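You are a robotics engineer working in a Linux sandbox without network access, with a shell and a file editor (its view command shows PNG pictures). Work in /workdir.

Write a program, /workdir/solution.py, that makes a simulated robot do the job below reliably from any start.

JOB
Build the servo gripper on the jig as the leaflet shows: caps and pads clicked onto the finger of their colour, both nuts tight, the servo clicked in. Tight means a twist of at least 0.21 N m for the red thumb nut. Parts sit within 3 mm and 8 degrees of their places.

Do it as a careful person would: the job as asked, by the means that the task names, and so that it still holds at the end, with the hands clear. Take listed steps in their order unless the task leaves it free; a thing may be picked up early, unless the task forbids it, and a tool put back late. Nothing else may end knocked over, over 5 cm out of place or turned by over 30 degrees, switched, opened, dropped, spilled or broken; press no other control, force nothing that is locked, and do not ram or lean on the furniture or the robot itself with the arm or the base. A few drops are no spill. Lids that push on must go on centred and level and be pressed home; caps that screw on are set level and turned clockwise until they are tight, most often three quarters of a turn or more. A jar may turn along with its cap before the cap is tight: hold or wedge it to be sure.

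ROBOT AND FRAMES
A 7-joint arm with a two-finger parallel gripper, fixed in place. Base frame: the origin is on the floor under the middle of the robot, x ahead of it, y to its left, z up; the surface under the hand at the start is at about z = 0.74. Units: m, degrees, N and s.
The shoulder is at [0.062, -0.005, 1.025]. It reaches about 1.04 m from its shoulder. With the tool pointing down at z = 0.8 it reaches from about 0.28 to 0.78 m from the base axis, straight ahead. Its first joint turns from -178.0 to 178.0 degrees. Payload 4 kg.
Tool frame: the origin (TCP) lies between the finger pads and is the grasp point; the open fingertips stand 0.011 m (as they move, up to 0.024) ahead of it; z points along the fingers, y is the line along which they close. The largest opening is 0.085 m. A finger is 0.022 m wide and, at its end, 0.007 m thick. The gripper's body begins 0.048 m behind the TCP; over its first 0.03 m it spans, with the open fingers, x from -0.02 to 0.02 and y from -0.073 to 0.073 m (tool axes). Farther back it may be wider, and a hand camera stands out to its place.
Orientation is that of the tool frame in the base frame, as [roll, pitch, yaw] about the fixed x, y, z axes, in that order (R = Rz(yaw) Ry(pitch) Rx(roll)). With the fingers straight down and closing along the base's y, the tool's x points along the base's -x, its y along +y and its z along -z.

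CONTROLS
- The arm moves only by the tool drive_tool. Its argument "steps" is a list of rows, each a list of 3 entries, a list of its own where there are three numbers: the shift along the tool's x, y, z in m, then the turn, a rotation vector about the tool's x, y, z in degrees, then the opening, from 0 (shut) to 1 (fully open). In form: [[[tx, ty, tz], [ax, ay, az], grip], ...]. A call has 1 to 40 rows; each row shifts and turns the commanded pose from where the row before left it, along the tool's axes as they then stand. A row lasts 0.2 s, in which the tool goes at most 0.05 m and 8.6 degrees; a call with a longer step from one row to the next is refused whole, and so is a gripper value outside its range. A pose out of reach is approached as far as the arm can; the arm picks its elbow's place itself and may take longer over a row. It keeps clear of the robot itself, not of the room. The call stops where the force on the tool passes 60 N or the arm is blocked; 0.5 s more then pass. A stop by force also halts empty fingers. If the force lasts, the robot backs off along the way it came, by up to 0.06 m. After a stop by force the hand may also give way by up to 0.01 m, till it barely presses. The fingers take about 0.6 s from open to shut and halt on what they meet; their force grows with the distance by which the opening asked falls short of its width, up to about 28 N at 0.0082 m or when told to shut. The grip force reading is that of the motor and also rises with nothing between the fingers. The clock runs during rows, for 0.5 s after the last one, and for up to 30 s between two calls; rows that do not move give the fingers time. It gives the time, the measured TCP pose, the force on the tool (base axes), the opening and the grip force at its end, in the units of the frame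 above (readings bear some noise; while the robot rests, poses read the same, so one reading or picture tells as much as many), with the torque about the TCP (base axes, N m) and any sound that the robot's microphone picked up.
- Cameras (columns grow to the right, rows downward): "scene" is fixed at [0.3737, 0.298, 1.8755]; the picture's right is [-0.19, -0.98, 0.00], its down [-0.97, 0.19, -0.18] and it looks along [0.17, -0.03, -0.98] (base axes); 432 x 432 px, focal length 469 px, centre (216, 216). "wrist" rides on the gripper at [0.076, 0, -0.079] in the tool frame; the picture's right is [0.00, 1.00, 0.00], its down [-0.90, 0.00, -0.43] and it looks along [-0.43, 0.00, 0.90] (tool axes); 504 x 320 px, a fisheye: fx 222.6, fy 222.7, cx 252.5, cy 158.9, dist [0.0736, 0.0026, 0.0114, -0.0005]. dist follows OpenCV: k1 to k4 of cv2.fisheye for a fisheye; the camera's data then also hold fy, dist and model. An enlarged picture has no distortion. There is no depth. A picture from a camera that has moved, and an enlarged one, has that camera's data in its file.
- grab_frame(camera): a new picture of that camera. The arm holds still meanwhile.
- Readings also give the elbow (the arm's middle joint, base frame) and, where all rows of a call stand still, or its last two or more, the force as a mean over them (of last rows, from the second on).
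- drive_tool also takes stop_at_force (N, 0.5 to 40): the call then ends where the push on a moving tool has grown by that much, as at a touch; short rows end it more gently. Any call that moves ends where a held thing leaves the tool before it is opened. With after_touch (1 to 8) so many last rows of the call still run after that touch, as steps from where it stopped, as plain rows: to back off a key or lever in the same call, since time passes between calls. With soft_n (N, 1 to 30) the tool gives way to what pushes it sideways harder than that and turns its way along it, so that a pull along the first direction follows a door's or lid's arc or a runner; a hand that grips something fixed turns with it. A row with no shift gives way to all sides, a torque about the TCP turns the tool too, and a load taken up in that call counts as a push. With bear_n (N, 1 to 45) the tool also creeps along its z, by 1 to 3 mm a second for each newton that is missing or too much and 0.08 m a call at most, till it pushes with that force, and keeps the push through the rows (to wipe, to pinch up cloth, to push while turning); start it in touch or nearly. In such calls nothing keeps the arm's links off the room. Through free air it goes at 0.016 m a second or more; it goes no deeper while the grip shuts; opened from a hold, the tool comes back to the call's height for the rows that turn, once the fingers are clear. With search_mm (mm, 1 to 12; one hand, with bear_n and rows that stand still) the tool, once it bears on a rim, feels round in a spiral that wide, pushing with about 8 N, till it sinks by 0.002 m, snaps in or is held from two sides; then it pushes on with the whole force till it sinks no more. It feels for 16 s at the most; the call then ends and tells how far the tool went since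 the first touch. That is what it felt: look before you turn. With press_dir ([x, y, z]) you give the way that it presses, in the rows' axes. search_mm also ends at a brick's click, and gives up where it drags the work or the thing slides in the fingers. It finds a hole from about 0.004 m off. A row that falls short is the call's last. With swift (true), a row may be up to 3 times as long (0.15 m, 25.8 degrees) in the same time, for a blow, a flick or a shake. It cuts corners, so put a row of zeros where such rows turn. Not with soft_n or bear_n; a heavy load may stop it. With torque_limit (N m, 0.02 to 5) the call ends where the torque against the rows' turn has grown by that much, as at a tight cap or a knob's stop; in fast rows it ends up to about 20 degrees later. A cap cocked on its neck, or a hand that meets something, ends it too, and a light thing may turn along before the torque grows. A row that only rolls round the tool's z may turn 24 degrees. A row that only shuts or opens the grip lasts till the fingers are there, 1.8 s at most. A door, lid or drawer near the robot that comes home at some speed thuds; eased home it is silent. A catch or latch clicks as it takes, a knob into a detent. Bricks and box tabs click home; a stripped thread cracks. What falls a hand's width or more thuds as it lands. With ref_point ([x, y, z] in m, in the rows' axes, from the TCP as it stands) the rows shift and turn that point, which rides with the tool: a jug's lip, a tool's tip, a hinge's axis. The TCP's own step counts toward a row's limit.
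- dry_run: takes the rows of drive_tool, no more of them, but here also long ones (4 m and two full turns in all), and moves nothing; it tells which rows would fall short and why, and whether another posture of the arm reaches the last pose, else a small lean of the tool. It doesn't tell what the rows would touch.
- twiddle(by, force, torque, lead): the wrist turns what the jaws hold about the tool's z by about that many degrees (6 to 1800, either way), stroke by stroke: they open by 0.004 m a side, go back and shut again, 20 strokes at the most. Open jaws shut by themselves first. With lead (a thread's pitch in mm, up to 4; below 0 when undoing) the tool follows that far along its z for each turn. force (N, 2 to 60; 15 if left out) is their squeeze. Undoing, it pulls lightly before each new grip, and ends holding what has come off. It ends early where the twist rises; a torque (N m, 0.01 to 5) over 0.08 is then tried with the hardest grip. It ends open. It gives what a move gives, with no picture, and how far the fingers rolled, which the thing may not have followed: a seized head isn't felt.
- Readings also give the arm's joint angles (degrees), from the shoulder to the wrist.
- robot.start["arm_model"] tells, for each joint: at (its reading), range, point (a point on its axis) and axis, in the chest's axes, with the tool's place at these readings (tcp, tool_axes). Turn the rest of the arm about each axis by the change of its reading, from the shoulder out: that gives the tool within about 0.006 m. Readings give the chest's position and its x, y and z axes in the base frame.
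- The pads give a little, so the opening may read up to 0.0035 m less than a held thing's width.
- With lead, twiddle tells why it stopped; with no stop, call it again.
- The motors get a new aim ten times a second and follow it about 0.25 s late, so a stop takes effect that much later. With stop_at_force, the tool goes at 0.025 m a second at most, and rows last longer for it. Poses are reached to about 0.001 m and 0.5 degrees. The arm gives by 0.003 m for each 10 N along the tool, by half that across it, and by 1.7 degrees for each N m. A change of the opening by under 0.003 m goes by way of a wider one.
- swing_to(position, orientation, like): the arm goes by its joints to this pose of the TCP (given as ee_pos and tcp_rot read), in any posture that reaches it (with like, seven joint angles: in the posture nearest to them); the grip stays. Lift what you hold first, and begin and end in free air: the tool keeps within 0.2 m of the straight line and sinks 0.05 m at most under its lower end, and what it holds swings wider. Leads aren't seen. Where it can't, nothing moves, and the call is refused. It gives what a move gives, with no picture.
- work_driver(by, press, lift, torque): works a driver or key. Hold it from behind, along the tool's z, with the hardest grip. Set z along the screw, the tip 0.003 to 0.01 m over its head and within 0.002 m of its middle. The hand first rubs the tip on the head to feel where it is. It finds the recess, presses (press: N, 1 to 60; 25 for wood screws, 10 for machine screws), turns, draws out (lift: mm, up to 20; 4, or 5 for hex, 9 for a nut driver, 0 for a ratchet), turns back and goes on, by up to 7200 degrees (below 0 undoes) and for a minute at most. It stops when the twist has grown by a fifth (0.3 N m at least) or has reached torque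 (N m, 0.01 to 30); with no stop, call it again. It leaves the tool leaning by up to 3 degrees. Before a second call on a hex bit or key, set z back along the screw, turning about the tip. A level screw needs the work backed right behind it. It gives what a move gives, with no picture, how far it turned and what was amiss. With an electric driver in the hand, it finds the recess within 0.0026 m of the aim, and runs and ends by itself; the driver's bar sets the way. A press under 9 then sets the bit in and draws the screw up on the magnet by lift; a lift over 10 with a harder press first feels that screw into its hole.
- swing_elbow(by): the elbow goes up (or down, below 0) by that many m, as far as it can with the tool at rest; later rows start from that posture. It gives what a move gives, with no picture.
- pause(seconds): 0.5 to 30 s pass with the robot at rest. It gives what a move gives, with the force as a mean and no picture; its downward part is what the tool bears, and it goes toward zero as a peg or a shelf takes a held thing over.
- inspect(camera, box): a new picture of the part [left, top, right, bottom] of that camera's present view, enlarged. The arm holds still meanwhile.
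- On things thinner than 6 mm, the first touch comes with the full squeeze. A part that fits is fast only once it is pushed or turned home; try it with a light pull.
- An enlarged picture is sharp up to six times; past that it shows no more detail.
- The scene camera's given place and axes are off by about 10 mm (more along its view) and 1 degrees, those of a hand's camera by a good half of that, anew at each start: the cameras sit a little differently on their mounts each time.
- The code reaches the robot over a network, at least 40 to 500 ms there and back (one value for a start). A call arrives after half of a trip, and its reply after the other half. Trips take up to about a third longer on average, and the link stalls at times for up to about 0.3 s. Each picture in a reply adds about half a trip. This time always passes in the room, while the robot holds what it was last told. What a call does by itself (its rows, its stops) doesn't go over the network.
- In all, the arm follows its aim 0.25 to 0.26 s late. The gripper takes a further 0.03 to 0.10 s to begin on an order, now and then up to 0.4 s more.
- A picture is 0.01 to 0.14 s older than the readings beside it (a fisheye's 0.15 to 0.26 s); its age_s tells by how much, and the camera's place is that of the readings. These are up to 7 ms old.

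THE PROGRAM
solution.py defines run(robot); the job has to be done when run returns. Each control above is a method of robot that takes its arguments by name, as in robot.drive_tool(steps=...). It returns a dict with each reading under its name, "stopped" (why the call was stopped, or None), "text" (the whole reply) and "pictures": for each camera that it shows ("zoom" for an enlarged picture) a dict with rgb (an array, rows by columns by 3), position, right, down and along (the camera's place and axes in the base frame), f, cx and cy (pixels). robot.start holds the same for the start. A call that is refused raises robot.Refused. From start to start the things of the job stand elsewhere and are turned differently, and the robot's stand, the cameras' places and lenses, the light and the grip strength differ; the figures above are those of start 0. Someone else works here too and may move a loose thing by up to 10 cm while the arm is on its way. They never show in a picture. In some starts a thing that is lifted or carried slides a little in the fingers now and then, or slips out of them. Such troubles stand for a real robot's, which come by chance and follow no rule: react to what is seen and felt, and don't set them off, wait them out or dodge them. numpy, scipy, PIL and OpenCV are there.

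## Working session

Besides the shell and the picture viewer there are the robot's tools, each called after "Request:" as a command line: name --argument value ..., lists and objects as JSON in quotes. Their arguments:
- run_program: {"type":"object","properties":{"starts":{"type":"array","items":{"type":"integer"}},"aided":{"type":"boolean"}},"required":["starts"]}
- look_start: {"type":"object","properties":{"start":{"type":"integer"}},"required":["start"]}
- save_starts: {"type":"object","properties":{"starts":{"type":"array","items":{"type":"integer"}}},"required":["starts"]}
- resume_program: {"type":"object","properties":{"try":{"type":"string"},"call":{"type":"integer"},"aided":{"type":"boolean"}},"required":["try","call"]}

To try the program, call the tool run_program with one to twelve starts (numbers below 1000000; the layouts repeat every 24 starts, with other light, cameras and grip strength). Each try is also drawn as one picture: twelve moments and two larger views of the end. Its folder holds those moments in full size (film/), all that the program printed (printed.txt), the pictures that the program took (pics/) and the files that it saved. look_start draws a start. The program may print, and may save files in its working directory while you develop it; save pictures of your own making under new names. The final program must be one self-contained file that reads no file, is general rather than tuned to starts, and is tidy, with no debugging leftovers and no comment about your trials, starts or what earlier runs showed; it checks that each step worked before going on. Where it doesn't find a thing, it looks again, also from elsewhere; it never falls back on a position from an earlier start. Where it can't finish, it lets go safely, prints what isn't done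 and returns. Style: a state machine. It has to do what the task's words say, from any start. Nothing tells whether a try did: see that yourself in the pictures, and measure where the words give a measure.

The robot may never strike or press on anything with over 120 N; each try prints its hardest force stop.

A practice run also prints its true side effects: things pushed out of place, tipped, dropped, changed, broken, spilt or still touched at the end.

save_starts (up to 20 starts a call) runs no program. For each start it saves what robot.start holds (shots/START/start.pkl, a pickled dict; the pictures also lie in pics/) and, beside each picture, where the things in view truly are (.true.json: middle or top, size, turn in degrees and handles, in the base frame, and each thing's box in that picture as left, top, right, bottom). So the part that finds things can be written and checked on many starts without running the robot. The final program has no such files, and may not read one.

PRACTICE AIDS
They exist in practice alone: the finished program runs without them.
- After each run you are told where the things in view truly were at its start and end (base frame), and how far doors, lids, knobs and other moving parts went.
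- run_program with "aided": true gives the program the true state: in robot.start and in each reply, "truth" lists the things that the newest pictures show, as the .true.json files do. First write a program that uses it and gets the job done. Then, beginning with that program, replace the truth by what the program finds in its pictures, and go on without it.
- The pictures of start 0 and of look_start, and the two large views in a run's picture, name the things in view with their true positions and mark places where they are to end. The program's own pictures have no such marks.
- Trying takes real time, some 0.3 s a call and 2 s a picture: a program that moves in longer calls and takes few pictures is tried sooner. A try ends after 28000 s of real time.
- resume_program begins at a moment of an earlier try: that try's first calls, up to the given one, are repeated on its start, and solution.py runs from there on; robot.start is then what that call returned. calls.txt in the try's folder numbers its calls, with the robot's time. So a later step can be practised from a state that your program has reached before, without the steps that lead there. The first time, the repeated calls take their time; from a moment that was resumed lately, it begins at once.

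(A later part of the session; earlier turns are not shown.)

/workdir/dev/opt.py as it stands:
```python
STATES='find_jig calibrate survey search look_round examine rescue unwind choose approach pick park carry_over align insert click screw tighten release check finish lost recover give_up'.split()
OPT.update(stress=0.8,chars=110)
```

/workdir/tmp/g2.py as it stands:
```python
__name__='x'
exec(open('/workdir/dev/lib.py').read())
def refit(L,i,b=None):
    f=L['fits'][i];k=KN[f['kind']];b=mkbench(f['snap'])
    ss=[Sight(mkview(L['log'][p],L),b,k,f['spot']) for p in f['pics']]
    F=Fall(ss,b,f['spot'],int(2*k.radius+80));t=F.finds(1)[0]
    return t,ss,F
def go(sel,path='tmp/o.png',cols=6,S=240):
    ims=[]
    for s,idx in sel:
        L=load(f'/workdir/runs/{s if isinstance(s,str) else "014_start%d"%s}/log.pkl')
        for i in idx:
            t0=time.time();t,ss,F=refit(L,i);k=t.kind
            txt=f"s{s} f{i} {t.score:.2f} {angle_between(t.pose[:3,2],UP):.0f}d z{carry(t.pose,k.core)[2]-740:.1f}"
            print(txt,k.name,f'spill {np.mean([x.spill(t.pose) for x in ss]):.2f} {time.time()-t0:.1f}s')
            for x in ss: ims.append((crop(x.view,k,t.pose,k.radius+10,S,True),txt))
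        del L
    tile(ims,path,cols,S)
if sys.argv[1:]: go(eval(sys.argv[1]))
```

```bash
cd /workdir && cat src/g_fallen.py
```

```text
# ---------------------------------------------------------------- finding a part that has fallen

def scenery(view, bench):
    """What a picture should show: a mask for each colour, the height at each pixel and where there are edges."""
    colours, faces = np.zeros((2, *view.shape), np.uint8)
    heights = np.full(view.shape, TABLE_Z, np.float32)
    names = ["table", "black", "white", "", *HUES]
    solids = [(thing, solid) for thing in bench.things for solid in thing.kind.solids]
    layers = [(thing.pose[2, 3] + z, number, z) for number, (thing, solid) in enumerate(solids)
              for z in np.linspace(solid.low, solid.high, 2 + int((solid.high - solid.low) / 1.5))]
    for height, number, z in sorted(layers):
        thing, solid = solids[number]
        pixels = view.project(carry(thing.pose, at_height(solid.outline, z)))
        outline = [np.clip(np.rint(pixels), -20000, 20000).astype(np.int32)]
        cv2.fillPoly(colours, outline, names.index(thing.kind.colour if solid.colour is None else solid.colour))
        cv2.fillPoly(faces, outline, 1 + 2 * number + int(z == solid.high))
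        cv2.fillPoly(heights, outline, height)
    seams = cv2.morphologyEx(faces, cv2.MORPH_GRADIENT, np.ones((3, 3), np.uint8)) > 0
    return {name: colours == index for index, name in enumerate(names)}, heights, seams


class Sight:
    """A picture, set against what is known to stand there: its evidence for a stray part of some kind."""

    def __init__(self, view, bench, kind, spot):
        self.view, self.kind, self.scale = view, kind, view.scale(spot)
        masks = bench.palette.sort(view)
        expected, self.heights, seams = scenery(view, bench)
        grey = masks["white"] | masks["black"] | masks["table"]
        usual = np.any([masks.get(name, grey) & grown(zone, 1.5 * self.scale) for name, zone in expected.items()], 0)
        ground = view.ground(lattice(*map(range, view.shape))[:, ::-1], TABLE_Z).reshape(*view.shape, 3)
        self.blind = view.hand(4) | view.paint([bench.board], 2) | (expected["table"] & ~bench.was_bare(ground))
        own, white = (np.where(masks[name], np.where(usual, 0.1, 1), np.where(usual, -1, -0.7))
                      for name in (kind.colour, "white"))
        level = cv2.GaussianBlur(view.level.mean(2), (0, 0), 0.8)
        around = cv2.morphologyEx(level * masks[kind.colour], cv2.MORPH_CLOSE, np.ones((int(9 * self.scale) | 1,) * 2))
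        hollow = np.clip((around - level) / 0.3 - 0.2, 0, 1)
        hole = np.where(around > 0, 2 * hollow - 0.7, own)
        self.paints = np.dstack([own - 0.4 * hollow, white, hole]).astype(np.float32) * ~self.blind[..., None]
        self.stray = (own > 0.5) & ~self.blind
        self.edge_heights = np.where(self.blind | grown(seams, 0.7 * self.scale), np.inf, self.heights)

    def focus(self, blur):
        """Prepares the evidence, blurred by so many mm."""
        sigma = max(0.8, blur * self.scale)
        self.areas = np.dstack([cv2.GaussianBlur(self.paints, (0, 0), sigma), self.heights])
        fine, coarse = (cv2.GaussianBlur(self.view.level, (0, 0), size * sigma) for size in (1, 2.5))
        down, across = np.gradient(1.6 * sigma * (fine - coarse), axis=(0, 1))
        self.edges = np.dstack([(down * down).sum(2), (down * across).sum(2), (across * across).sum(2),
                                self.edge_heights]).astype(np.float32)

    def scores(self, poses, count):
        """For each pose: the areas and the edges, in square mm, that speak for it less those that speak against it."""
        view, skin, creases = self.view, self.kind.skin[:count], self.kind.creases[:count]
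        local = inverse(view.pose).astype(np.float32) @ poses
        eyes = -np.einsum("nij,ni->nj", local[:, :3, :3], local[:, :3, 3])

        def project(points):
            x, y, z = carry_all(local, points)
            return x / z * float(view.focal) + float(view.centre[0]), y / z * float(view.focal) + float(view.centre[1])

        def facing(points, normals):
            return (eyes @ normals.T - (points * normals).sum(1)) / np.linalg.norm(eyes, axis=1)[:, None]

        def read(image, points, pixels):
            values = cv2.remap(image, *pixels, cv2.INTER_NEAREST, borderValue=(0, 0, 0, np.inf))
            return values, poses[:, 2, :3] @ points.T + poses[:, 2, 3:] > values[..., 3] - 1.5

        values, shown = read(self.areas, skin[:, :3], project(skin[:, :3]))
        paint = values[:, np.arange(len(skin)), np.array([0, 1, 1, 2])[skin[:, 6].astype(int)]]
        mirrors_table = (skin[:, 6] == PAINTS.index("")) & (poses[:, 2, :3] @ skin[:, 3:6].T < 0.5)
        paint = np.where(shown, paint * ~mirrors_table, -0.1)
        areas = (np.maximum(facing(skin[:, :3], skin[:, 3:6]), 0) * paint).mean(1)
        points = creases[:, :3]
        pixels = project(points)
        x, y = (ahead - here for ahead, here in zip(project(points + creases[:, 3:6]), pixels))
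        values, shown = read(self.edges, points, pixels)
        length = np.sqrt(x * x + y * y) + 1e-6
        slope = np.sqrt(np.abs(values[..., 0] * x * x - 2 * values[..., 1] * x * y + values[..., 2] * y * y)) / length
        first, second = facing(points, creases[:, 6:9]), facing(points, creases[:, 9:])
        rounded = (creases[:, 5] > 0) & ((creases[:, 6:9] * creases[:, 9:]).sum(1) > 0.8)
        length *= np.where(rounded, first * second < 0, np.clip(4 * np.maximum(first, second), 0, 1))
        edges = (shown * length * (slope / (slope + 0.04) - 0.4)).mean(1) / self.scale
        return areas * len(self.kind.skin) + 4 * edges * len(self.kind.creases)

    def spill(self, pose):
        """The share of the part's surroundings that has its colour too, though nothing known has."""
        shape = grown(Thing(self.kind, pose).mask(self.view), 2.5 * self.scale)
        ring = grown(shape, 3 * self.scale) & ~shape
        return (ring & self.stray).sum() / max(ring.sum(), 1)

    def random_points(self, random, count):
        """Points of the scene, most of them where the part's colour strays."""
        weights = (self.stray / (self.stray.sum() + 50) + 0.5 * ~self.blind / self.blind.size + 1e-12).ravel()
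        rows, columns = np.unravel_index(random.choice(weights.size, count, p=weights / weights.sum()), self.view.shape)
        return self.view.ground(np.c_[columns, rows], self.heights[rows, columns] + 10)


class Fall:
    """Finds the poses, resting on what is known to stand near a spot, in which pictures show a stray part."""

    def __init__(self, sights, bench, spot, reach):
        self.sights, self.kind, self.random = sights, sights[0].kind, np.random.default_rng(0)
        self.corner, self.size = spot[:2] - reach, self.kind.radius + 5
        grid = at_height(lattice(*[range(2 * reach)] * 2)[:, ::-1] + self.corner, 0)
        heights = np.full(len(grid), TABLE_Z)
        for thing in bench.things:
            tops = thing.kind.top(carry(inverse(thing.pose), grid))
            heights = np.maximum(heights, (tops > 0) * (tops + thing.pose[2, 3]))
        heights = heights.reshape(2 * reach, -1)
        without_pins = ndimage.grey_opening(heights, 9)
        self.ground = np.float32(np.dstack([ndimage.minimum_filter(without_pins, 3), ndimage.maximum_filter(heights, 3)]))

    def clearances(self, poses, count):
        """For each pose: how deep the part sinks into the ground, how high it floats, and whether the ground is level."""
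        x, y, z = carry_all(poses, np.vstack([self.kind.skin[:count, :3], self.kind.creases[:count, :3]]))
        ground = cv2.remap(self.ground, x - float(self.corner[0]), y - float(self.corner[1]), cv2.INTER_NEAREST,
                           borderMode=cv2.BORDER_REPLICATE)
        sunk = np.partition(ground[..., 0] - z, -1 - count // 25, axis=1)[:, -1 - count // 25]
        return sunk, (z - ground[..., 1]).min(1), np.ptp(ground[..., 1], axis=1) < 1

    def scores(self, poses, count):
        """For each pose: what the pictures have for it, less what a fall has against it; about 1 for a good fit."""
        kind, poses = self.kind, np.float32(poses)
        evidence = np.mean([sight.scores(poses, count) for sight in self.sights], 0) / (len(kind.skin) / 4)
        sunk, afloat, level = self.clearances(poses, count)
        unsteady = np.degrees(np.arccos(np.clip((poses[:, 2, :3] @ kind.rests.T).max(1), -1, 1)))
        flipped = (poses[:, 2, 2] < 0) & (kind.radius > 30)
        return (evidence - 0.04 * np.clip(sunk - 0.5, 0, 12) - 0.025 * np.clip(afloat - 1, 0, 12) - 0.1 * flipped
                - np.minimum(0.015 * unsteady, np.where(level, 0.5, 0.08)))

    def guesses(self, count):
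        """Random poses that touch the ground, most of them in attitudes of rest."""
        kind, random = self.kind, self.random
        ups = random.normal(size=(count, 3))
        share = random.random((count, 1))
        ups = np.where(share < 0.2, ups, np.where(share < 0.6, kind.rests[(ups @ kind.rests.T).argmax(1)], UP))
        ups += random.normal(size=(count, 3)) * np.where(share > 0.8, 0.15, 1e-3)
        axes = np.cross(ups, UP)
        sines = np.linalg.norm(axes, axis=1)[:, None]
        poses = nudges(np.c_[np.zeros((count, 5)), random.uniform(0, 360, count)])
        poses = poses @ nudges(np.c_[0 * axes, axes / sines * np.degrees(np.arctan2(sines, ups[:, 2:]))])
        anchors = kind.skin[random.integers(len(kind.skin), size=count), :3]
        points = self.sights[random.integers(len(self.sights))].random_points(random, count)
        poses[:, :3, 3] = points - np.einsum("nij,nj->ni", poses[:, :3, :3], anchors)
        return self.dropped(poses)

    def dropped(self, poses):
        poses[:, 2, 3] += self.clearances(np.float32(poses), 100)[0]
        return poses

    def distinct(self, poses, scores, count, spread):
        """The best poses that differ from one another. spread: how much a turn counts, in mm."""
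        axes = poses[:, :3, [2] if self.kind.period < 90 else [0, 2]].reshape(len(poses), -1)
        marks = np.c_[poses[:, :3, :3] @ self.kind.core + poses[:, :3, 3], spread * axes]
        kept, scores = [], scores.copy()
        while len(kept) < count and scores.max() > -np.inf:
            kept.append(scores.argmax())
            scores[np.linalg.norm(marks - marks[kept[-1]], axis=1) < (6 if spread else self.size)] = -np.inf
        return poses[kept]

    def climb(self, poses, blur, strides, count):
        """Improves each pose by random steps that get shorter."""
        for sight in self.sights:
            sight.focus(blur)
        for stride in strides:
            steps = self.random.normal(size=(24 * len(poses), 6)) * stride * np.repeat([0.7, 60 / self.size], 3)
            steps *= self.random.random(steps.shape) < 0.7
            steps[::2, 2:5] = steps[::24] = 0
            tries, turns = np.repeat(poses, 24, 0), nudges(steps * (0, 0, 0, 1, 1, 1))[:, :3, :3]
            cores = tries[:, :3, :3] @ self.kind.core
            tries[:, :3, 3] += steps[:, :3] + cores - np.einsum("nij,nj->ni", turns, cores)
            tries[:, :3, :3] = turns @ tries[:, :3, :3]
            scores = self.scores(tries, count).reshape(-1, 24)
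            poses = tries[24 * np.arange(len(poses)) + scores.argmax(1)]
        return poses, scores.max(1)

    def variants(self, poses):
        """The poses that look much like these: rolled about the part's long axis, and turned end for end."""
        axes = np.linalg.svd(self.kind.skin[:2000, :3] - self.kind.core, full_matrices=False)[2]
        pivot = frame(self.kind.core, axes.T * np.linalg.det(axes))
        turns = nudges(lattice(0, 0, 0, range(0, 360, 45), 0, 0))[:, None] @ nudges(lattice(0, 0, 0, 0, 0, (0, 180)))
        return self.dropped(np.vstack(poses[:, None] @ pivot @ np.vstack(turns) @ inverse(pivot)))

    def finds(self, count):
        """The best poses in so many different places, as things."""
        for sight in self.sights:
            sight.focus(2.0)
        batches = [self.guesses(3000) for _ in range(12)]
        fits = np.vstack(batches), np.concatenate([self.scores(poses, 80) for poses in batches])
        fits = self.climb(self.distinct(*fits, 100, self.size), 1.5, np.geomspace(5, 1.5, 7), 150)
        poses = self.distinct(*fits, 20, self.size)
        fits = self.climb(np.vstack([poses, self.variants(poses[:3])]), 1.2, np.geomspace(4, 1, 9), 250)
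        fits = self.climb(self.distinct(*fits, 20, self.size), 0.8, np.geomspace(2, 0.7, 6), 400)
        poses, scores = self.climb(self.distinct(*fits, 10, self.size), 0.4, np.geomspace(1.2, 0.25, 12), 800)
        scores -= [np.mean([sight.spill(pose) for sight in self.sights]) for pose in poses]
        return [Thing(self.kind, pose, self.scores(pose[None], 2000)[0]) for pose in self.distinct(poses, scores, count, 0)]
```

```bash
cd /workdir && cat src/h_plan.py; cat dev/trace.py
```

```text
# ---------------------------------------------------------------- planning grasps and ways

HOVER = 75.0
LEANS = (-28, -15, 0, 15, 30, 42, 52)
MOST_BANK, MOST_TWIST = 32, 165


def near(points, pose, reach):
    return points[np.linalg.norm(points[:, :2] - pose[:2, 3], axis=1) < reach]


def hand_boxes(width, inner):
    """The hand, by halves, as boxes open to the back: least and greatest x, least and greatest |y|, front z."""
    half, tip = width / 2, tip_depth(width)
    return [(-11, 11, inner, half + 7.5, tip + 0.5), (-11, 11, inner, half + 15, tip - 16),
            (-11, 11, inner, half + 24, tip - 24), (-20, 20, 0, half + 38, tip - 35),
            (-38, 38, 0, 74, -42), (30, 110, 0, 40, -52), (-80, 80, 0, 80, -130)]


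def hand_points(width):
    """Points all over the hand, in the tool's frame."""
    def spread(low, high):
        return np.linspace(low, high, 2 + int((high - low) / 22))

    half = np.vstack([lattice(spread(back, front), spread(within, without), np.arange(low, -330, -35))
                      for back, front, within, without, low in hand_boxes(width, width / 2)])
    return np.vstack([half, half * (1, -1, 1)])


def room(pose, width, points, inner=None):
    """How much room the hand has sideways at this pose and on its way in: by the fingertips, and elsewhere."""
    x, y, z = carry(inverse(pose), points).T
    y, gaps = np.abs(y), []
    for back, front, within, without, low in hand_boxes(width, width / 2 if inner is None else inner):
        level = (z < low) & (z > -330) & (y > within - 1)
        aside = np.maximum([np.maximum(back - x[level], x[level] - front), y[level] - without], 0)
        gaps.append(np.linalg.norm(aside, axis=0).min(initial=50))
    return gaps[0], min(gaps[1:])


def staleness(pose, tried):
    """A cost for a grasp that is like those that have failed."""
    return 6 * sum(np.abs(pose - other)[:3].dot((10, 10, 10, 1)).sum() < 8 for other in tried)


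def righting(grip):
    """The lean and the bank of the tool that bring a part, held at grip, nearest to upright; and the tilt left."""
    x, y, z = grip[:3, 2]
    lean = np.clip(heading((-z, x)), LEANS[0], LEANS[-1]) if abs(y) < 0.9 else 0
    bank = np.clip(np.degrees(np.arcsin(np.clip(y, -1, 1))), -MOST_BANK, MOST_BANK)
    return lean, bank, angle_between(pointing_down(0, lean, bank) @ grip[:3, 2], UP)


def pinches(kind, pose):
    """The holds on a part in any attitude: hold, middle of the gripped faces and the line to close along."""
    ends = [Hold((0, 0), 0, kind.height, 0, 4, middle=kind.height / 2)] if kind.radius < 30 or kind is LINK else []
    for hold in kind.holds + ends:
        if hold in ends:
            lines = [pose[:3, 2]]
        elif hold.across is not None:
            lines = [pose[:3, :2] @ direction(hold.across)]
        else:
            level = heading(pose[2, :2]) + 90
            lines = [pose[:3, :2] @ direction(level + angle) for angle in range(0, 180, 20)]
        for line in lines:
            if abs(line[2]) < 0.75:
                yield from ((hold, carry(pose, (*hold.point, hold.middle)), way * line) for way in (1, -1))


@dataclass
class Grasp:
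    """A tool pose, the grip that the part has then and the opening to come in with. builds: it can be fitted so."""
    hold: Hold
    pose: np.ndarray
    grip: np.ndarray
    opening: float
    cost: float
    builds: bool

    @property
    def hover(self):
        return self.pose @ flat(0, 0, -HOVER)


class Planner:
    """Chooses grasps, places to put a part down and ways through the air."""

    def __init__(self, model, bench):
        self.model, self.bench = model, bench

    def strain(self, pose, lift=HOVER):
        """A cost for how awkward a pose is for the arm; infinite out of reach."""
        twist = abs(self.model.twist(pose))
        if twist > MOST_TWIST or not (self.model.in_span(pose) and self.model.in_span(pose @ flat(0, 0, -lift))):
            return np.inf
        inward = max(0, twist - 100) * max(0, 420 - self.model.radius(pose[:3, 3])) / 1500
        return twist / 60 + max(0, twist - 150) / 10 + inward

    @staticmethod
    def tool_at(pose, hold, across, lean=0.0):
        """The tool's pose for a hold on a part at this pose."""
        rotation = pointing_down(yaw_of(pose) + across - 90, lean)
        tip = carry(pose, (*hold.point, hold.height + 11 * np.sin(np.radians(lean))))
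        return frame(tip - rotation[:, 2] * tip_depth(hold.width - 2), rotation)

    @staticmethod
    def directions(hold):
        if hold.across is None:
            return np.arange(0, 360, 15.0)
        return hold.across + np.array([0, 180])

    def crowding(self, pose, width, low, tall, inner=None):
        """The play that the open fingers can have on each side, and a cost for how tight the place is."""
        tips, body = room(pose, width, low, inner)
        play = min(5.0, tips / 2)
        if play < 1.2 or body < 1:
            return play, np.inf
        doubt = 8 if room(pose, width, tall)[1] < 5 else 0
        return play, 1.5 * (5 - play) + max(0, 15 - body) / 2 + doubt

    def surroundings(self, pose, but=None):
        return [near(self.bench.obstacles(but, height), pose, 330) for height in (LOW_CLUTTER, TALL_CLUTTER)]

    def seat(self, kind, hold, grip, target, around=None):
        """How to set a part, held at grip in the tool, on its target: cost, the part's pose and the fingers' play."""
        around = around or self.surroundings(target)
        options = []
        for yaw in np.arange(0, 360, 15.0 if kind.period == 0 else kind.period):
            place = target @ flat(0, 0, 0, yaw)
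            tool = place @ inverse(grip)
            cost = self.strain(tool)
            play, tight = self.crowding(tool, hold.width, *around) if cost < np.inf else (0, 0)
            options.append((cost + tight, place, play))
        return min(options, key=lambda option: option[0])

    def grasp(self, thing, target, tried=()):
        """The best grasp for fitting the part; failing that, one to fetch it to a better place."""
        kind, around, there = thing.kind, self.surroundings(thing.pose, thing), self.surroundings(target)
        options = []
        for hold in kind.holds:
            for across in self.directions(hold) if hold.builds else ():
                pose = self.tool_at(thing.pose, hold, across)
                option = self.rate(hold, pose, thing.pose, hold.width, around, tried, True)
                if option.cost < np.inf and hold.across is not None:
                    option.cost += self.seat(kind, hold, option.grip, target, there)[0]
                options.append(option)
        if min(option.cost for option in options) > 18:
            options += [option for hold in kind.holds for option in self.fetches(thing, hold, around, tried)]
        best = min(options, key=lambda option: option.cost)
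        return best if best.cost < np.inf else None

    def rate(self, hold, pose, part, width, around, tried, builds):
        cost, play = hold.cost + self.strain(pose), 0
        if cost < np.inf:
            play, tight = self.crowding(pose, width, *around, inner=hold.width / 2)
            cost += tight + staleness(pose, tried)
        return Grasp(hold, pose, inverse(pose) @ part, width + 2 * play, cost, builds)

    def fetches(self, thing, hold, around, tried):
        """Grasps that lean to reach farther. A bar may be taken askew: it turns as the fingers shut."""
        skews = (0, -15, 15, -30, 30, -45, 45, -60, 60) if hold.across is not None and hold.builds else (0,)
        for skew in skews:
            width = hold.width / np.cos(np.radians(skew)) + 22 * abs(np.tan(np.radians(skew)))
            turned = thing.pose @ flat(*hold.point, 0, skew) @ inverse(flat(*hold.point, 0))
            struck = (thing.kind.top(carry(inverse(turned), around[0])) > 0).any()
            if skew and (struck or width > FULL_OPENING - 6):
                continue
            for across in self.directions(hold) + skew:
                poses = (self.tool_at(thing.pose, hold, across, lean) for lean in (0, 12, 22, 32, 42, 52))
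                pose = next((pose for pose in poses if self.strain(pose) < np.inf), None)
                if pose is not None:
                    option = self.rate(hold, pose, turned, width, around, tried, False)
                    option.cost += 18 + tilt_of(pose) / 5 + abs(skew) / 4
                    yield option

    def rescue(self, thing, tried):
        """The grasp on a fallen part that lets it be put down nearest to upright, or None."""
        body = carry(thing.pose, thing.kind.skin[:1500, :3])
        around = near(self.bench.obstacles(), thing.pose, 250)
        options = []
        for hold, middle, line in pinches(thing.kind, thing.pose):
            slope = np.degrees(np.arcsin(line[2]))
            for bank, lean in lattice(np.unique(np.clip([0, slope], -MOST_BANK, MOST_BANK)), LEANS):
                rotation = pointing_down(heading(line) + 90, lean, bank)
                grip = inverse(frame(middle, rotation)) @ thing.pose
                cost = hold.cost / 2 + righting(grip)[2] / 4 + abs(slope - bank) / 3 + (abs(lean) + abs(bank)) / 12
                for depth, shift in lattice((8, 5, 3, 1.5, 0, -2), (0, -6, 6)):
                    pose = frame(middle, rotation) @ flat(shift, 0, depth - tip_depth(hold.width - 2))
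                    options.append((cost + max(0, 6 - depth) ** 2 / 5 + abs(shift) / 4, hold, pose))
        best = Grasp(None, None, None, 0, np.inf, False)
        for cost, hold, pose in sorted(options, key=lambda option: option[0]):
            if cost >= best.cost:
                break
            x, y, z = carry(inverse(pose), body).T
            between = y[(np.abs(x) < 12) & (z < tip_depth(hold.width))]
            lowest = carry(pose, hand_points(hold.width - 2))[:, 2].min()
            if len(between) == 0 or lowest < max(body[:, 2].min(), TABLE_Z) + 0.3:
                continue
            pose = pose @ flat(0, (between.max() + between.min()) / 2, 0)
            width = max(np.ptp(between), hold.width)
            cost += self.strain(pose) + staleness(pose, tried) + (width - hold.width) / 3
            for play in (6, 4, 2.5, 1.5) if cost < best.cost else ():
                opening = width + 2 * play
                if opening < FULL_OPENING and min(room(pose, opening, np.vstack([around, body]), width / 2 + 1.1)) > 0.8:
                    option = Grasp(hold, pose, inverse(pose) @ thing.pose, opening, cost + 18 / play, False)
                    best = min(best, option, key=lambda grasp: grasp.cost)
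                    break
        return best if best.hold else None

    def parking(self, kind, hold, grip, start, target):
        """The tool's pose at which a part, held at grip, rests on a free and handy place of the table."""
        bench, options = self.bench, []
        obstacles = cKDTree(bench.obstacles()[:, :2])
        spots = carry(bench.plate.pose, at_height(lattice(np.arange(-450, 451, 15), np.arange(-180, 260, 15)), 0))
        radii = np.linalg.norm(spots[:, :2] - self.model.shoulder[:2], axis=1)
        spots = spots[(radii > 380) & (radii < 660) & (obstacles.query(spots[:, :2])[0] > 20)]
        resting = frame(rotation=pointing_down(0, *righting(grip)[:2]))
        body = carry(resting @ grip, kind.skin[:, :3])
        lowest = min(body[:, 2].min(), carry(resting, hand_points(hold.width))[:, 2].min() + 0.5)
        resting = flat(*-body.mean(0)[:2], -lowest) @ resting
        outline = at_height(rim(cv2.convexHull(np.float32(body - body.mean(0))[:, :2].copy())[:, 0], 8), 0)
        for spot in spots:
            for twist in (0, -40, 40, -80, 80):
                place = flat(*spot, self.model.azimuth(spot) + twist)
                space = obstacles.query(carry(place, outline)[:, :2])[0].min()
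                if space > 12:
                    way = apart(place, start) + apart(place, bench.jig)
                    options.append((max(0, 35 - space) / 2 + way / 60 + abs(twist) / 80, place))
        best = (np.inf, None)
        for cost, place in sorted(options, key=lambda option: option[0]):
            if cost >= best[0]:
                break
            tool = place @ resting
            cost += self.strain(tool) + self.awkwardness(kind, tool @ grip, target)
            if cost < best[0] and bench.on_table(carry(place, outline), 20):
                cost += self.crowding(tool, hold.width + 10, *self.surroundings(tool), inner=0)[1]
                best = min(best, (cost, tool), key=lambda option: option[0])
        if best[1] is None:
            raise Trouble(f"there is no free place for the {kind.name}")
        return best[1]

    def awkwardness(self, kind, pose, target):
        """A cost for a part that would lie turned so far from its target that the wrist can't make up for it."""
        if kind.period < 360 or tilt_of(pose) > 20:
            return 0
        hold = kind.holds[0]
        return min(20, *(sum(self.strain(self.tool_at(place, hold, across)) for place in (pose, target))
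                         for across in self.directions(hold)))

    def viewpoints(self, camera, spot, distance):
        """Up to three poses from which the camera sees a spot from different sides."""
        terrain, hand, options = self.bench.terrain(2), hand_points(FULL_OPENING), []
        for twist, lean, extra in lattice((0, -90, 90), (0, 15, 30, 45), (0, 60)):
            for slant, side in ((30, 0), (-5, 0), (0, -27), (0, 27), (18, -27), (18, 27)):
                pose = camera.pose_to_see(spot, distance + extra, self.model.azimuth(spot) + twist, lean, slant, side)
                ray = (carry(pose, camera.mount[:3, 3]) - spot) / (distance + extra)
                cost = self.strain(pose, 20) + lean / 20 + extra / 20 + abs(angle_between(ray, UP) - 27) / 5
                if cost < np.inf and self.lift_needed(terrain, pose, hand) < -5:
                    options.append((cost, ray, pose))
        chosen = []
        while options and len(chosen) < 3:
            costs = [cost - min([50] + [angle_between(ray, other[1]) for other in chosen]) / 4
                     for cost, ray, _ in options]
            chosen.append(options.pop(int(np.argmin(costs))))
        return [pose for _, _, pose in chosen]

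    def lift_needed(self, terrain, pose, points):
        """How much higher the tool has to be for points that ride with it to pass over the terrain."""
        points = carry(pose, points)
        return (terrain[self.bench.indices(points)] + 8 - points[:, 2]).max()

    def way(self, arm, goal, load=None):
        """Poses that lead to the goal round the arm's base and over what is in the way. load: a part and its grip."""
        points = hand_points(arm.opening if load is None else arm.gap)
        if load:
            points = np.vstack([points, carry(load[1], load[0].skin[:600, :3])])
        options = []
        for reach in (2, 1):
            terrain = self.bench.terrain(reach)
            for pull in (0, 90, 180):
                poses = [arm.aim] + self.bowed(arm.aim, arm.line(arm.aim, goal, 30, 7, ease=2), pull)
                needed = ndimage.maximum_filter1d([max(0, self.lift_needed(terrain, p, points)) for p in poses], 3)
                rows = np.arange(len(poses))
                lifts = (needed - 12 * np.abs(rows - rows[:, None])).max(1)
                poses = [raised(pose, lift) for pose, lift in zip(poses, lifts)]
                astray = sum(not self.model.in_span(pose) for pose in poses)
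                options.append((pull + lifts.max() - 80 * reach + 300 * astray, poses))
        return min(options, key=lambda option: option[0])[1]

    def bowed(self, start, poses, pull):
        """Bends a straight way so that it keeps its distance from the arm's base, less pull in the middle."""
        axis = self.model.shoulder[:2]
        ends = [pose[:2, 3] - axis for pose in (start, poses[-1])]
        length = np.linalg.norm(ends[1] - ends[0])
        if length < 60:
            return poses
        bent = []
        for pose in poses:
            share = np.linalg.norm(pose[:2, 3] - start[:2, 3]) / length
            radius = self.model.radius(pose[:3, 3]) - min(pull, length / 3) * np.sin(np.pi * share)
            least = min(330, (1 - share) * np.linalg.norm(ends[0]) + share * np.linalg.norm(ends[1]))
            place = axis + max(radius, least) * direction(self.model.azimuth(pose[:3, 3]))
            bent.append(frame((*place, pose[2, 3]), pose[:3, :3]))
        return bent


# ======== development only: logging and resuming ========
import pickle,time,os,re,sys,traceback
OPT=dict(stop=None,resume=None)
exec(open('/workdir/dev/opt.py').read())
def _fmt(p,n=2): return ' '.join(f'{x:.{n}f}' for x in p)
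def _six(a,b):
    d=inverse(a)@b;return _fmt(np.r_[d[:3,3],turn_of(d)],1)
def run(robot):
    t0=time.time();log=[];ctx=dict(state='',n=0,pics=0);det=open('detail.txt','w',buffering=1);pend=[]
    def say(*a,quiet=False):
        flush()
        if not quiet: print(*a)
        print(*a,file=det)
    def flush():
        while pend:
            line,pose=pend.pop(0);print(line.replace('@AIM',_six(B.arm.aim,pose)),file=det)
    st=robot.start
    if OPT['resume']:
        d=os.path.dirname(OPT['resume'])
        st=dict(pickle.load(open(d+'/start.pkl','rb')))
        first_pose=dict(st);st.update({k:v for k,v in robot.pause(seconds=0.5).items() if k!='pictures'});ctx['n']=OPT.get('call',0)+1
    pickle.dump(first_pose if OPT['resume'] else st,open('start.pkl','wb'))
    class R:
        start=st;Refused=robot.Refused
        def __getattr__(s,n):
            f=getattr(robot,n)
            def call(**k):
                flush();ctx['n']+=1
                try: o=f(**k)
                except robot.Refused as e: say('   REFUSED',n,e);raise
                if n=='inspect':
                    ctx['pics']+=1
                    log.append(dict(pic=o['pictures']['zoom'],pose=B.arm.pose,gap=B.arm.gap,tag=ctx['state'],step=20-len(B.todo),grip=getattr(B,'grip',None),place=getattr(B,'place',None),n=ctx['n'],truth=o.get('truth')))
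                else:
                    ctx['clock']=o.get('clock')
                    extra=' / '.join(l for l in o['text'].split('\n') if not re.match(r'(clock|ee_pos|tcp_rot|ft_force|torque|finger_gap|grasp_force|joint angles|elbow|chest|mean force|joints allow|truth)',l) and l.strip())
                    extra=re.sub(r"stopped in row (\d+): the force on the tool changed by as much as was asked; the commanded pose now lies on the row's line, as far along as the tool got",r'STOP\1',extra)[:OPT.get('chars',300)]
                    pose=frame(1000*np.array(o['ee_pos']),Rotation.from_euler('xyz',o['tcp_rot'],degrees=True).as_matrix())
                    ref=B.seat if hasattr(B,'seat') and ctx['state'] in ('insert','screw','tighten','press','click','release','feel_round') else B.grasp.pose if ctx['state']=='pick' else None
                    rel=f"rel[{_six(ref,pose)}]" if ref is not None else f"at[{_fmt(pose[:3,3],0)}]"
                    line=f"   #{ctx['n']} {o['clock']:.0f}s {n.replace('drive_tool','d%d'%len(k.get('steps',[])))} F[{_fmt(o['ft_force'],1)}] Tz {o['torque'][2]:.2f} g{o['finger_gap']*1e3:.1f} {rel} aim[@AIM] q7 {o['joint angles'][6]:.0f} {extra}"
                    pend.append((line,pose))
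                    if extra and not re.fullmatch(r'(STOP\d+)? ?/? ?(heard: snap)?( / STOP\d+)?',extra) and not re.search('torque grew by|rose to the torque|it sank and bears',extra): print(line.replace(' aim[@AIM]',''))
                return o
            return call
    B=Builder(R());G=globals()
    def spy(name,show):
        if name not in G: return
        f=G[name]
        def g(*a,**k):
            o=f(*a,**k);say('   ',name,f'pic{len(log)-1}',show(o,*a),quiet=True);return o
        G[name]=g
    spy('held_pose',lambda o,v,k,g,*r:f'share {o[1]:.2f} mid-shift(tool) {_fmt(carry(o[0],k.middle)-carry(g,k.middle))} turn {_fmt(turn_of(o[0]@inverse(g)))} gap {v.gap:.1f}')
    spy('settle',lambda o,v,t:f'share {o[1]:.2f} score {t.score:.2f} at {_fmt(carry(inverse(B.frames["jig"]),carry(o[0],t.kind.middle))[:2])} moved {apart(o[0],t.pose):.1f}')
    fits=[];looks=[]
    def _fp(o,ss,k,spot):
        fits.append(dict(kind=k.name,spot=spot,pics=list(range(len(log)-len(ss),len(log))),pose=o[0],score=o[1],snap=snap(),tried=list(B.tried)))
        seen.append(f'<{o[1]:.2f} {angle_between(o[0][:3,2],UP):.0f}d z{o[0][2,3]-740:.0f}>')
        return f'fit{len(fits)-1} {k.name} score {o[1]:.2f} tilt {angle_between(o[0][:3,2],UP):.0f} at {_fmt(carry(inverse(B.frames["jig"]),carry(o[0],k.skin[:,:3].mean(0))),0)} spot {_fmt(carry(inverse(B.frames["jig"]),spot),0)}'
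    spy('fallen_pose',_fp)
    _sus=Sight.suspects
    def sus(s):
        o=_sus(s);looks.append(dict(kind=s.kind.name,pic=len(log)-1,snap=snap(),last=B.last_seen));say(f'    suspects pic{len(log)-1}',[_fmt(carry(inverse(B.frames["jig"]),p),0) for p in o],quiet=True);return o
    Sight.suspects=sus
    _loc=G['locate']
    def loc(v,k,p,*a,**kw):
        o=_loc(v,k,p,*a,**kw)
        if ctx['state'] in ('check','finish'): say(f'    locate {k.name} pic{len(log)-1} share {o[1]:.2f} off {_six(p,o[0])}',quiet=True)
        return o
    G['locate']=loc
    def snap():
        return dict(frames=B.frames,error=B.camera.error,mount=B.camera.mount,done=20-len(B.todo),palette=B.palette.__dict__,
            bench={k:(v.copy() if k=='clutter' else v) for k,v in B.bench.__dict__.items() if k in ('places','board','edge','clutter','jig')},
            loose=[(t.kind.name,t.pose,t.score) for t in B.bench.loose],built=[(t.kind.name,t.pose,t.score) for t in B.bench.built],aim=B.arm.aim,opening=B.arm.opening,lens=B.camera.lens,model=B.model.__dict__)
    if OPT['resume']:
        S=pickle.load(open(OPT['resume'],'rb'));K={k.name:k for k in KINDS}
        B.frames=S['frames'];B.camera.error=S['error'];B.camera.mount=S['mount'];B.camera.lens=S['lens'];B.todo=list(LEAFLET)[S['done']:]
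        B.palette=Palette.__new__(Palette);B.palette.__dict__.update(S['palette']);B.model.__dict__.update(S['model'])
        b=B.bench=Bench.__new__(Bench);b.__dict__.update(S['bench']);b.palette=B.palette;b.plate=Thing(JIG,raised(b.jig,-JIG_HEIGHT))
        b.loose=[Thing(K[n],p,s) for n,p,s in S['loose']];b.built=[Thing(K[n],p,s) for n,p,s in S['built']]
        B.planner=Planner(B.model,b);B.arm.aim=S['aim'];B.arm.opening=S['opening']
    def dump():
        pickle.dump(dict(log=log,fits=fits,looks=looks,error=B.camera.error,mount=B.camera.mount,jig=B.frames.get('jig'),palette=B.palette.__dict__ if hasattr(B,'palette') else None),open('log.pkl','wb'))
    seen=[]
    def wrapstate(name):
        f=getattr(B,name)
        def g():
            flush();ctx['state']=name;done=20-len(B.todo)
            if name=='choose' and ctx.get('saved')!=done:
                ctx['saved']=done;pickle.dump(snap(),open(f'snap{done}.pkl','wb'))
                if seen: print('   ',' '.join(seen));seen.clear()
                say(f"== {done} {B.todo[0].kind.name if B.todo else 'end'} call {ctx['n']} clock {ctx.get('clock')} real {time.time()-t0:.0f} q {B.arm.joints.round()}",quiet=True)
                seen.append(f"{done} {B.todo[0].kind.name if B.todo else 'end'} @{ctx['n']}:")
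                if OPT['stop'] is not None and done>=OPT['stop']: return None
            if name=='pick': gr=B.grasp;say(f"  pick builds={gr.builds} cost {gr.cost:.1f} lean {tilt_of(gr.pose):.0f} twist {B.model.twist(gr.pose):.0f} open {gr.opening:.0f} hold {np.round(gr.hold.point)}",quiet=True)
            else: say('  '+name,quiet=True)
            if name not in QUIET: seen.append(name+(f'({B.trouble})' if name in ('recover','give_up') else ''))
            return f()
        setattr(B,name,g)
    if OPT.get('stress'):
        rng=np.random.default_rng(int(abs(st['ee_pos'][0]*1e5))+OPT.get('seed',0));normal=B.carry_over;quit=B.give_up
        G['MOST_ATTEMPTS']=10
        def carry_over():
            if ctx.get('dropped')==len(B.todo): return normal()
            ctx['dropped']=len(B.todo);kind=B.step.kind
            if rng.random()>OPT['stress']*(0.5 if kind.radius>30 else 1): return normal()
            cost,B.place,play=B.planner.seat(kind,B.grasp.hold,B.grip,B.target)
            poses=B.planner.way(B.arm,raised(B.place@inverse(B.grip),B.step.lead+ABOVE_PINS),(kind,B.grip))
            n=int(rng.integers(0,len(poses)-1));pose=poses[n];tilt=rng.uniform(-28,50) if kind.radius<30 and rng.random()<OPT.get('tilt',0.6) else 0
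            tip=flat(0,0,20);goal=raised(pose@tip@frame(rotation=turn(0,tilt,0))@inverse(tip),12 if tilt else 0)
            if B.planner.lift_needed(B.bench.terrain(2),goal,hand_points(30))>0 or B.planner.strain(goal,0)==np.inf: goal,tilt=pose,0
            B.travel(goal,(kind,B.grip));B.arm.loaded=False;B.arm.opening=min(85,B.arm.gap+20)
            d=poses[min(n+2,len(poses)-1)][:3,3]-pose[:3,3];B.arm.move(flat(d[0],d[1],max(d[2],0))@goal,30,0)
            say(f'    FORCED DROP at {_fmt(carry(inverse(B.frames["jig"]),carry(goal@B.grip,kind.middle)),0)} tilt {tilt:.0f}',quiet=True)
            raise Dropped('forced')
        def give_up():
            if B.arm.loaded or B.bench is None or B.step.kind is PALM or B.step.kind in FINGERS.values(): return quit()
            B.frames.setdefault(B.step.kind.name,B.target);B.todo.pop(0);B.begin_step();return B.choose
        B.carry_over,B.give_up=carry_over,give_up
        _bs=B.begin_step
        _lost=B.lost
        def lost():
            o=_lost();j=carry(inverse(B.frames['jig']),B.last_seen)[:2];B.unsearched=sorted(B.unsearched,key=lambda s:np.linalg.norm(s-j))[:4];return o
        B.lost=lost
    QUIET=('choose','carry_over','align','release','check','click','look_round','examine','approach','pick','tighten')
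    for name in STATES:
        if hasattr(B,name): wrapstate(name)
    if OPT['resume']: B.find_jig=B.choose
    try: B.run()
    except Exception: traceback.print_exc(file=sys.stdout)
    finally:
        flush();dump();print('   ',' '.join(seen))
        say(f"END done {20-len(B.todo)} calls {ctx['n']} pics {ctx['pics']} real {time.time()-t0:.0f}")
```

```bash
cd /workdir && cat dev/ed.py && cat dev/lib.py && cat tmp/g7.py && cat tmp/d6.py && cat tmp/f3.py; ls runs | tail -30
```

```text
def sub(path,*pairs):
    s=open(path).read()
    for a,b in pairs:
        assert s.count(a)==1,(path,a,s.count(a))
        s=s.replace(a,b)
    open(path,'w').write(s)
def cut(path,start,end,new):
    s=open(path).read();a=s.index(start);b=s.index(end,a) if end else len(s)
    open(path,'w').write(s[:a]+new+s[b:])
import glob,pickle,json,sys,types,time
sys.path.insert(0,'/workdir/dev')
src=''.join(open(f).read() for f in sorted(glob.glob('/workdir/src/[a-z]_*.py')))
open('/workdir/tmp/_all.py','w').write(src)
exec(compile(src,'/workdir/tmp/_all.py','exec'))
from show import sheet
def mkview(l,L,error=None):
    cam=types.SimpleNamespace(mount=L['mount'],error=L['error'] if error is None else error,arm=types.SimpleNamespace(gap=l['gap']))
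    return View(l['pic'],cam)
def load(path): return pickle.load(open(path,'rb'))
NAMES={'black palm plate':(PALM,(0,0)),'orange finger':(FINGERS['orange'],(-17,62)),'green finger':(FINGERS['green'],(17,62)),
 'orange gear arm':(GEAR_ARMS['orange'],(23.3,6.5)),'green gear arm':(GEAR_ARMS['green'],(-23,8)),'white link':(LINK,(0,0)),'brass pinion':(PINION,(0,0)),
 'blue cover plate':(COVER,(0,0)),'metal spacer':(SPACER,(0,0)),'orange retaining cap':(CAPS['orange'],(0,0)),'green retaining cap':(CAPS['green'],(0,0)),
 'orange fingertip pad':(PADS['orange'],(0,0)),'green fingertip pad':(PADS['green'],(0,0)),'red thumb nut':(NUT,(0,0)),'servo':(SERVO,(0,0))}
def truth(s):
    out={}
    for c in ('scene','wrist'):
        for t in json.load(open(f'/workdir/shots/{s}/pics/000_{c}.true.json'))['things']:
            if t['name'] in NAMES:
                k,o=NAMES[t['name']]
                out[(t['name'],tuple(t['centre']))]=(k,flat(t['centre'][0]*1e3,t['centre'][1]*1e3,740,t['yaw'])@flat(-o[0],-o[1],0))
            else: print('unknown',t['name'])
    return list(out.values())
KN={k.name:k for k in KINDS}
def mkbench(S):
    pal=Palette.__new__(Palette);pal.__dict__.update(S['palette'])
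    b=Bench.__new__(Bench);b.__dict__.update(S['bench']);b.palette=pal;b.plate=Thing(JIG,raised(b.jig,-JIG_HEIGHT))
    b.loose=[Thing(KN[n],p,s) for n,p,s in S['loose']];b.built=[Thing(KN[n],p,s) for n,p,s in S['built']]
    return b
def draw(v,k,pose,up=1):
    im=cv2.resize(v.rgb.astype(np.uint8),None,fx=up,fy=up,interpolation=cv2.INTER_CUBIC);c=k.creases;eye=carry(inverse(pose),v.eye)
    vis=np.maximum(((eye-c[:,:3])*c[:,6:9]).sum(1),((eye-c[:,:3])*c[:,9:]).sum(1))>0
    for p,z in zip((v.project(carry(pose,c[vis,:3]))+0.5)*up-0.5,c[vis,2]): cv2.circle(im,tuple(np.rint(p).astype(int).tolist()),1,(0,255,255) if z<3.5 else (255,255,0),-1)
    return im
def tile(ims,path,cols,S=300):
    out=[]
    for im in ims:
        im,txt=im if isinstance(im,tuple) else (im,'')
        s=S/max(im.shape[:2]);im=cv2.resize(np.ascontiguousarray(im),None,fx=s,fy=s,interpolation=cv2.INTER_AREA)
        c=np.zeros((S,S,3),np.uint8);c[:im.shape[0],:im.shape[1]]=im[:S,:S];cv2.putText(c,txt,(3,13),0,0.42,(255,255,255),1);out.append(c)
    while len(out)%cols: out.append(out[0]*0)
    cv2.imwrite(path,np.vstack([np.hstack(out[k:k+cols]) for k in range(0,len(out),cols)])[...,::-1])
def crop(v,k,pose,half=20,S=240,ov=False):
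    c=carry(pose,k.skin[:,:3].mean(0));p=v.project(c);r=half*v.scale(c)
    M=np.array([[S/2/r,0,S/2-p[0]*S/2/r],[0,S/2/r,S/2-p[1]*S/2/r]])
    im=cv2.warpAffine(v.rgb.astype(np.uint8),M,(S,S),flags=cv2.INTER_CUBIC)
    if ov:
        cr=k.creases;eye=carry(inverse(pose),v.eye)
        vis=np.maximum(((eye-cr[:,:3])*cr[:,6:9]).sum(1),((eye-cr[:,:3])*cr[:,9:]).sum(1))>0
        for q,z in zip(v.project(carry(pose,cr[vis,:3]))@M[:,:2].T+M[:,2],cr[vis,2]): cv2.circle(im,tuple(np.rint(q).astype(int).tolist()),1,(0,255,255) if z<3.5 else (255,255,0),-1)
    return im
def show_fits(sel,path,half=None,cols=6,S=240,ov=False):
    ims=[]
    for s,idx in sel:
        L=load(f'/workdir/runs/{s if isinstance(s,str) else "014_start%d"%s}/log.pkl')
        for i in idx:
            f=L['fits'][i];k=KN[f['kind']]
            for p in f['pics']: ims.append((crop(mkview(L['log'][p],L),k,f['pose'],half or k.radius+10,S,ov),f"s{s} f{i} {f['score']:.2f} {angle_between(f['pose'][:3,2],UP):.0f}"))
        del L
    tile(ims,path,cols,S)
import os;os.environ['OMP_NUM_THREADS']=os.environ['OPENBLAS_NUM_THREADS']='1'
import sys;A=sys.argv[1:];sys.argv=sys.argv[:1]
exec(open('/workdir/tmp/g2.py').read());cv2.setNumThreads(1)
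for s in A:
    L=load(f'/workdir/runs/014_start{s}/log.pkl');out=[];seen=set()
    for lk in L['looks']:
        key=(lk['kind'],lk['snap']['done'])
        if key in seen: continue
        seen.add(key)
        k=KN[lk['kind']];b=mkbench(lk['snap']);v=mkview(L['log'][lk['pic']],L);t0=time.time()
        if s=='5': b.loose=[t for t in b.loose if t.kind.name!='green gear arm']
        spot=v.ground(v.centre,TABLE_Z)[0]
        T=Fall([Sight(v,b,k,spot)],b,spot,350).finds(3)
        im=v.rgb.astype(np.uint8).copy()
        for n,t in enumerate(T):
            p=v.project(carry(t.pose,k.core)).astype(int).tolist()
            cv2.circle(im,p,int((k.radius+4)*v.scale(spot)),(255,255,0) if n==0 else (255,0,255),2 if t.score>0.15 else 1)
        out.append(dict(im=im,txt=f"s{s} {k.name[-6:]} "+' '.join(f'{t.score:.2f}' for t in T),t=time.time()-t0))
    pickle.dump(out,open(f'/workdir/tmp/relook{s}.pkl','wb'));del L
__name__='x'
exec(open('/workdir/tmp/d4.py').read())
t=time.time()
for r,i,k,v,g in data:
    if not r.startswith('012'): continue
    out=[]
    for d in ((0,0,0,0,0,0),(4,0,0,0,0,0),(0,0,-4,0,0,0),(-5,0,-3,0,7,0)):
        piv=flat(0,0,tip_depth(v.gap)-5);g0=piv@nudge(np.array(d,float))@inverse(piv)@g
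        p,s=held_pose(v,k,g0);e=carry(p,k.middle)-carry(g,k.middle)
        out.append(f"{e[0]:5.1f} {e[2]:5.1f} {turn_of(p@inverse(g))[1]:5.1f} s{s:.2f}")
    print(f"{k.name:16s}",' | '.join(out))
print(time.time()-t)
__name__='x'
exec(open('/workdir/dev/lib.py').read())
r,snap,k='013_start1',18,NUT
S=load(f'/workdir/runs/{r}/snap{snap}.pkl');b=mkbench(S);b.loose=[t for t in b.loose if t.kind is not k]
m=Kinematics.__new__(Kinematics);m.__dict__.update(S['model']);P=Planner(m,b)
cam=Camera.__new__(Camera);cam.mount=S['mount']
def side(k,z,c):
    R=Rotation.align_vectors([z],[[0,0,1]])[0].as_matrix();p=frame(rotation=R);p[:3,3]=c-R@k.skin[:,:3].mean(0);return p
for k,pose in ((NUT,side(NUT,[-0.61,0.79,0],np.array([548,460,754]))),(NUT,side(NUT,[0,0.01,-1],np.array([551,468,747]))),(CAPS['green'],side(CAPS['green'],[0.7,0.7,0],np.array([551,468,748]))),(SERVO,side(SERVO,[-0.67,0.66,-0.34],np.array([356,363,797])))):
    t=time.time();vp=P.viewpoints(cam,pose[:3,3],175);print('views',[(round(m.twist(p)),round(tilt_of(p)),np.round(carry(p,cam.mount[:3,3])-pose[:3,3])) for p in vp],round(time.time()-t,2))
    t=time.time();g=P.rescue(Thing(k,pose),[]);print(k.name,g and (g.hold.width,round(g.cost,1),round(g.opening),np.round(g.pose[2,:3],2),np.round(righting(g.grip)),np.round(carry(g.grip,k.skin[:,:3].mean(0)),1)),round(time.time()-t,2))
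    if g:
        t=time.time();tool=P.parking(k,g.hold,g.grip,g.pose,b.jig);print(' park',np.round(tool[:3,3]),round(m.twist(tool)),round(tilt_of(tool)),carry(tool@g.grip,k.skin[:,:3])[:,2].min().round(1),round(time.time()-t,2))
        arm=Arm.__new__(Arm);arm.model=m;arm.aim=raised(g.pose,30);arm.joints=np.r_[np.zeros(6),m.twist(g.pose)];arm.gap=arm.opening=g.hold.width
        t=time.time();w=P.way(arm,raised(tool,30),(k,g.grip));print(' way',[round(p[2,3]) for p in w],round(time.time()-t,2))
004_start0
005_start0
006_start0
007_start0
008_start1
008_start2
008_start3
008_start4
008_start5
008_start6
009_start0
010_start0
011_start0
012_start0
012_start1
012_start2
013_start0
013_start1
013_start3
013_start4
013_start5
013_start6
014_start1
014_start10
014_start11
014_start2
014_start5
014_start7
014_start8
014_start9
```

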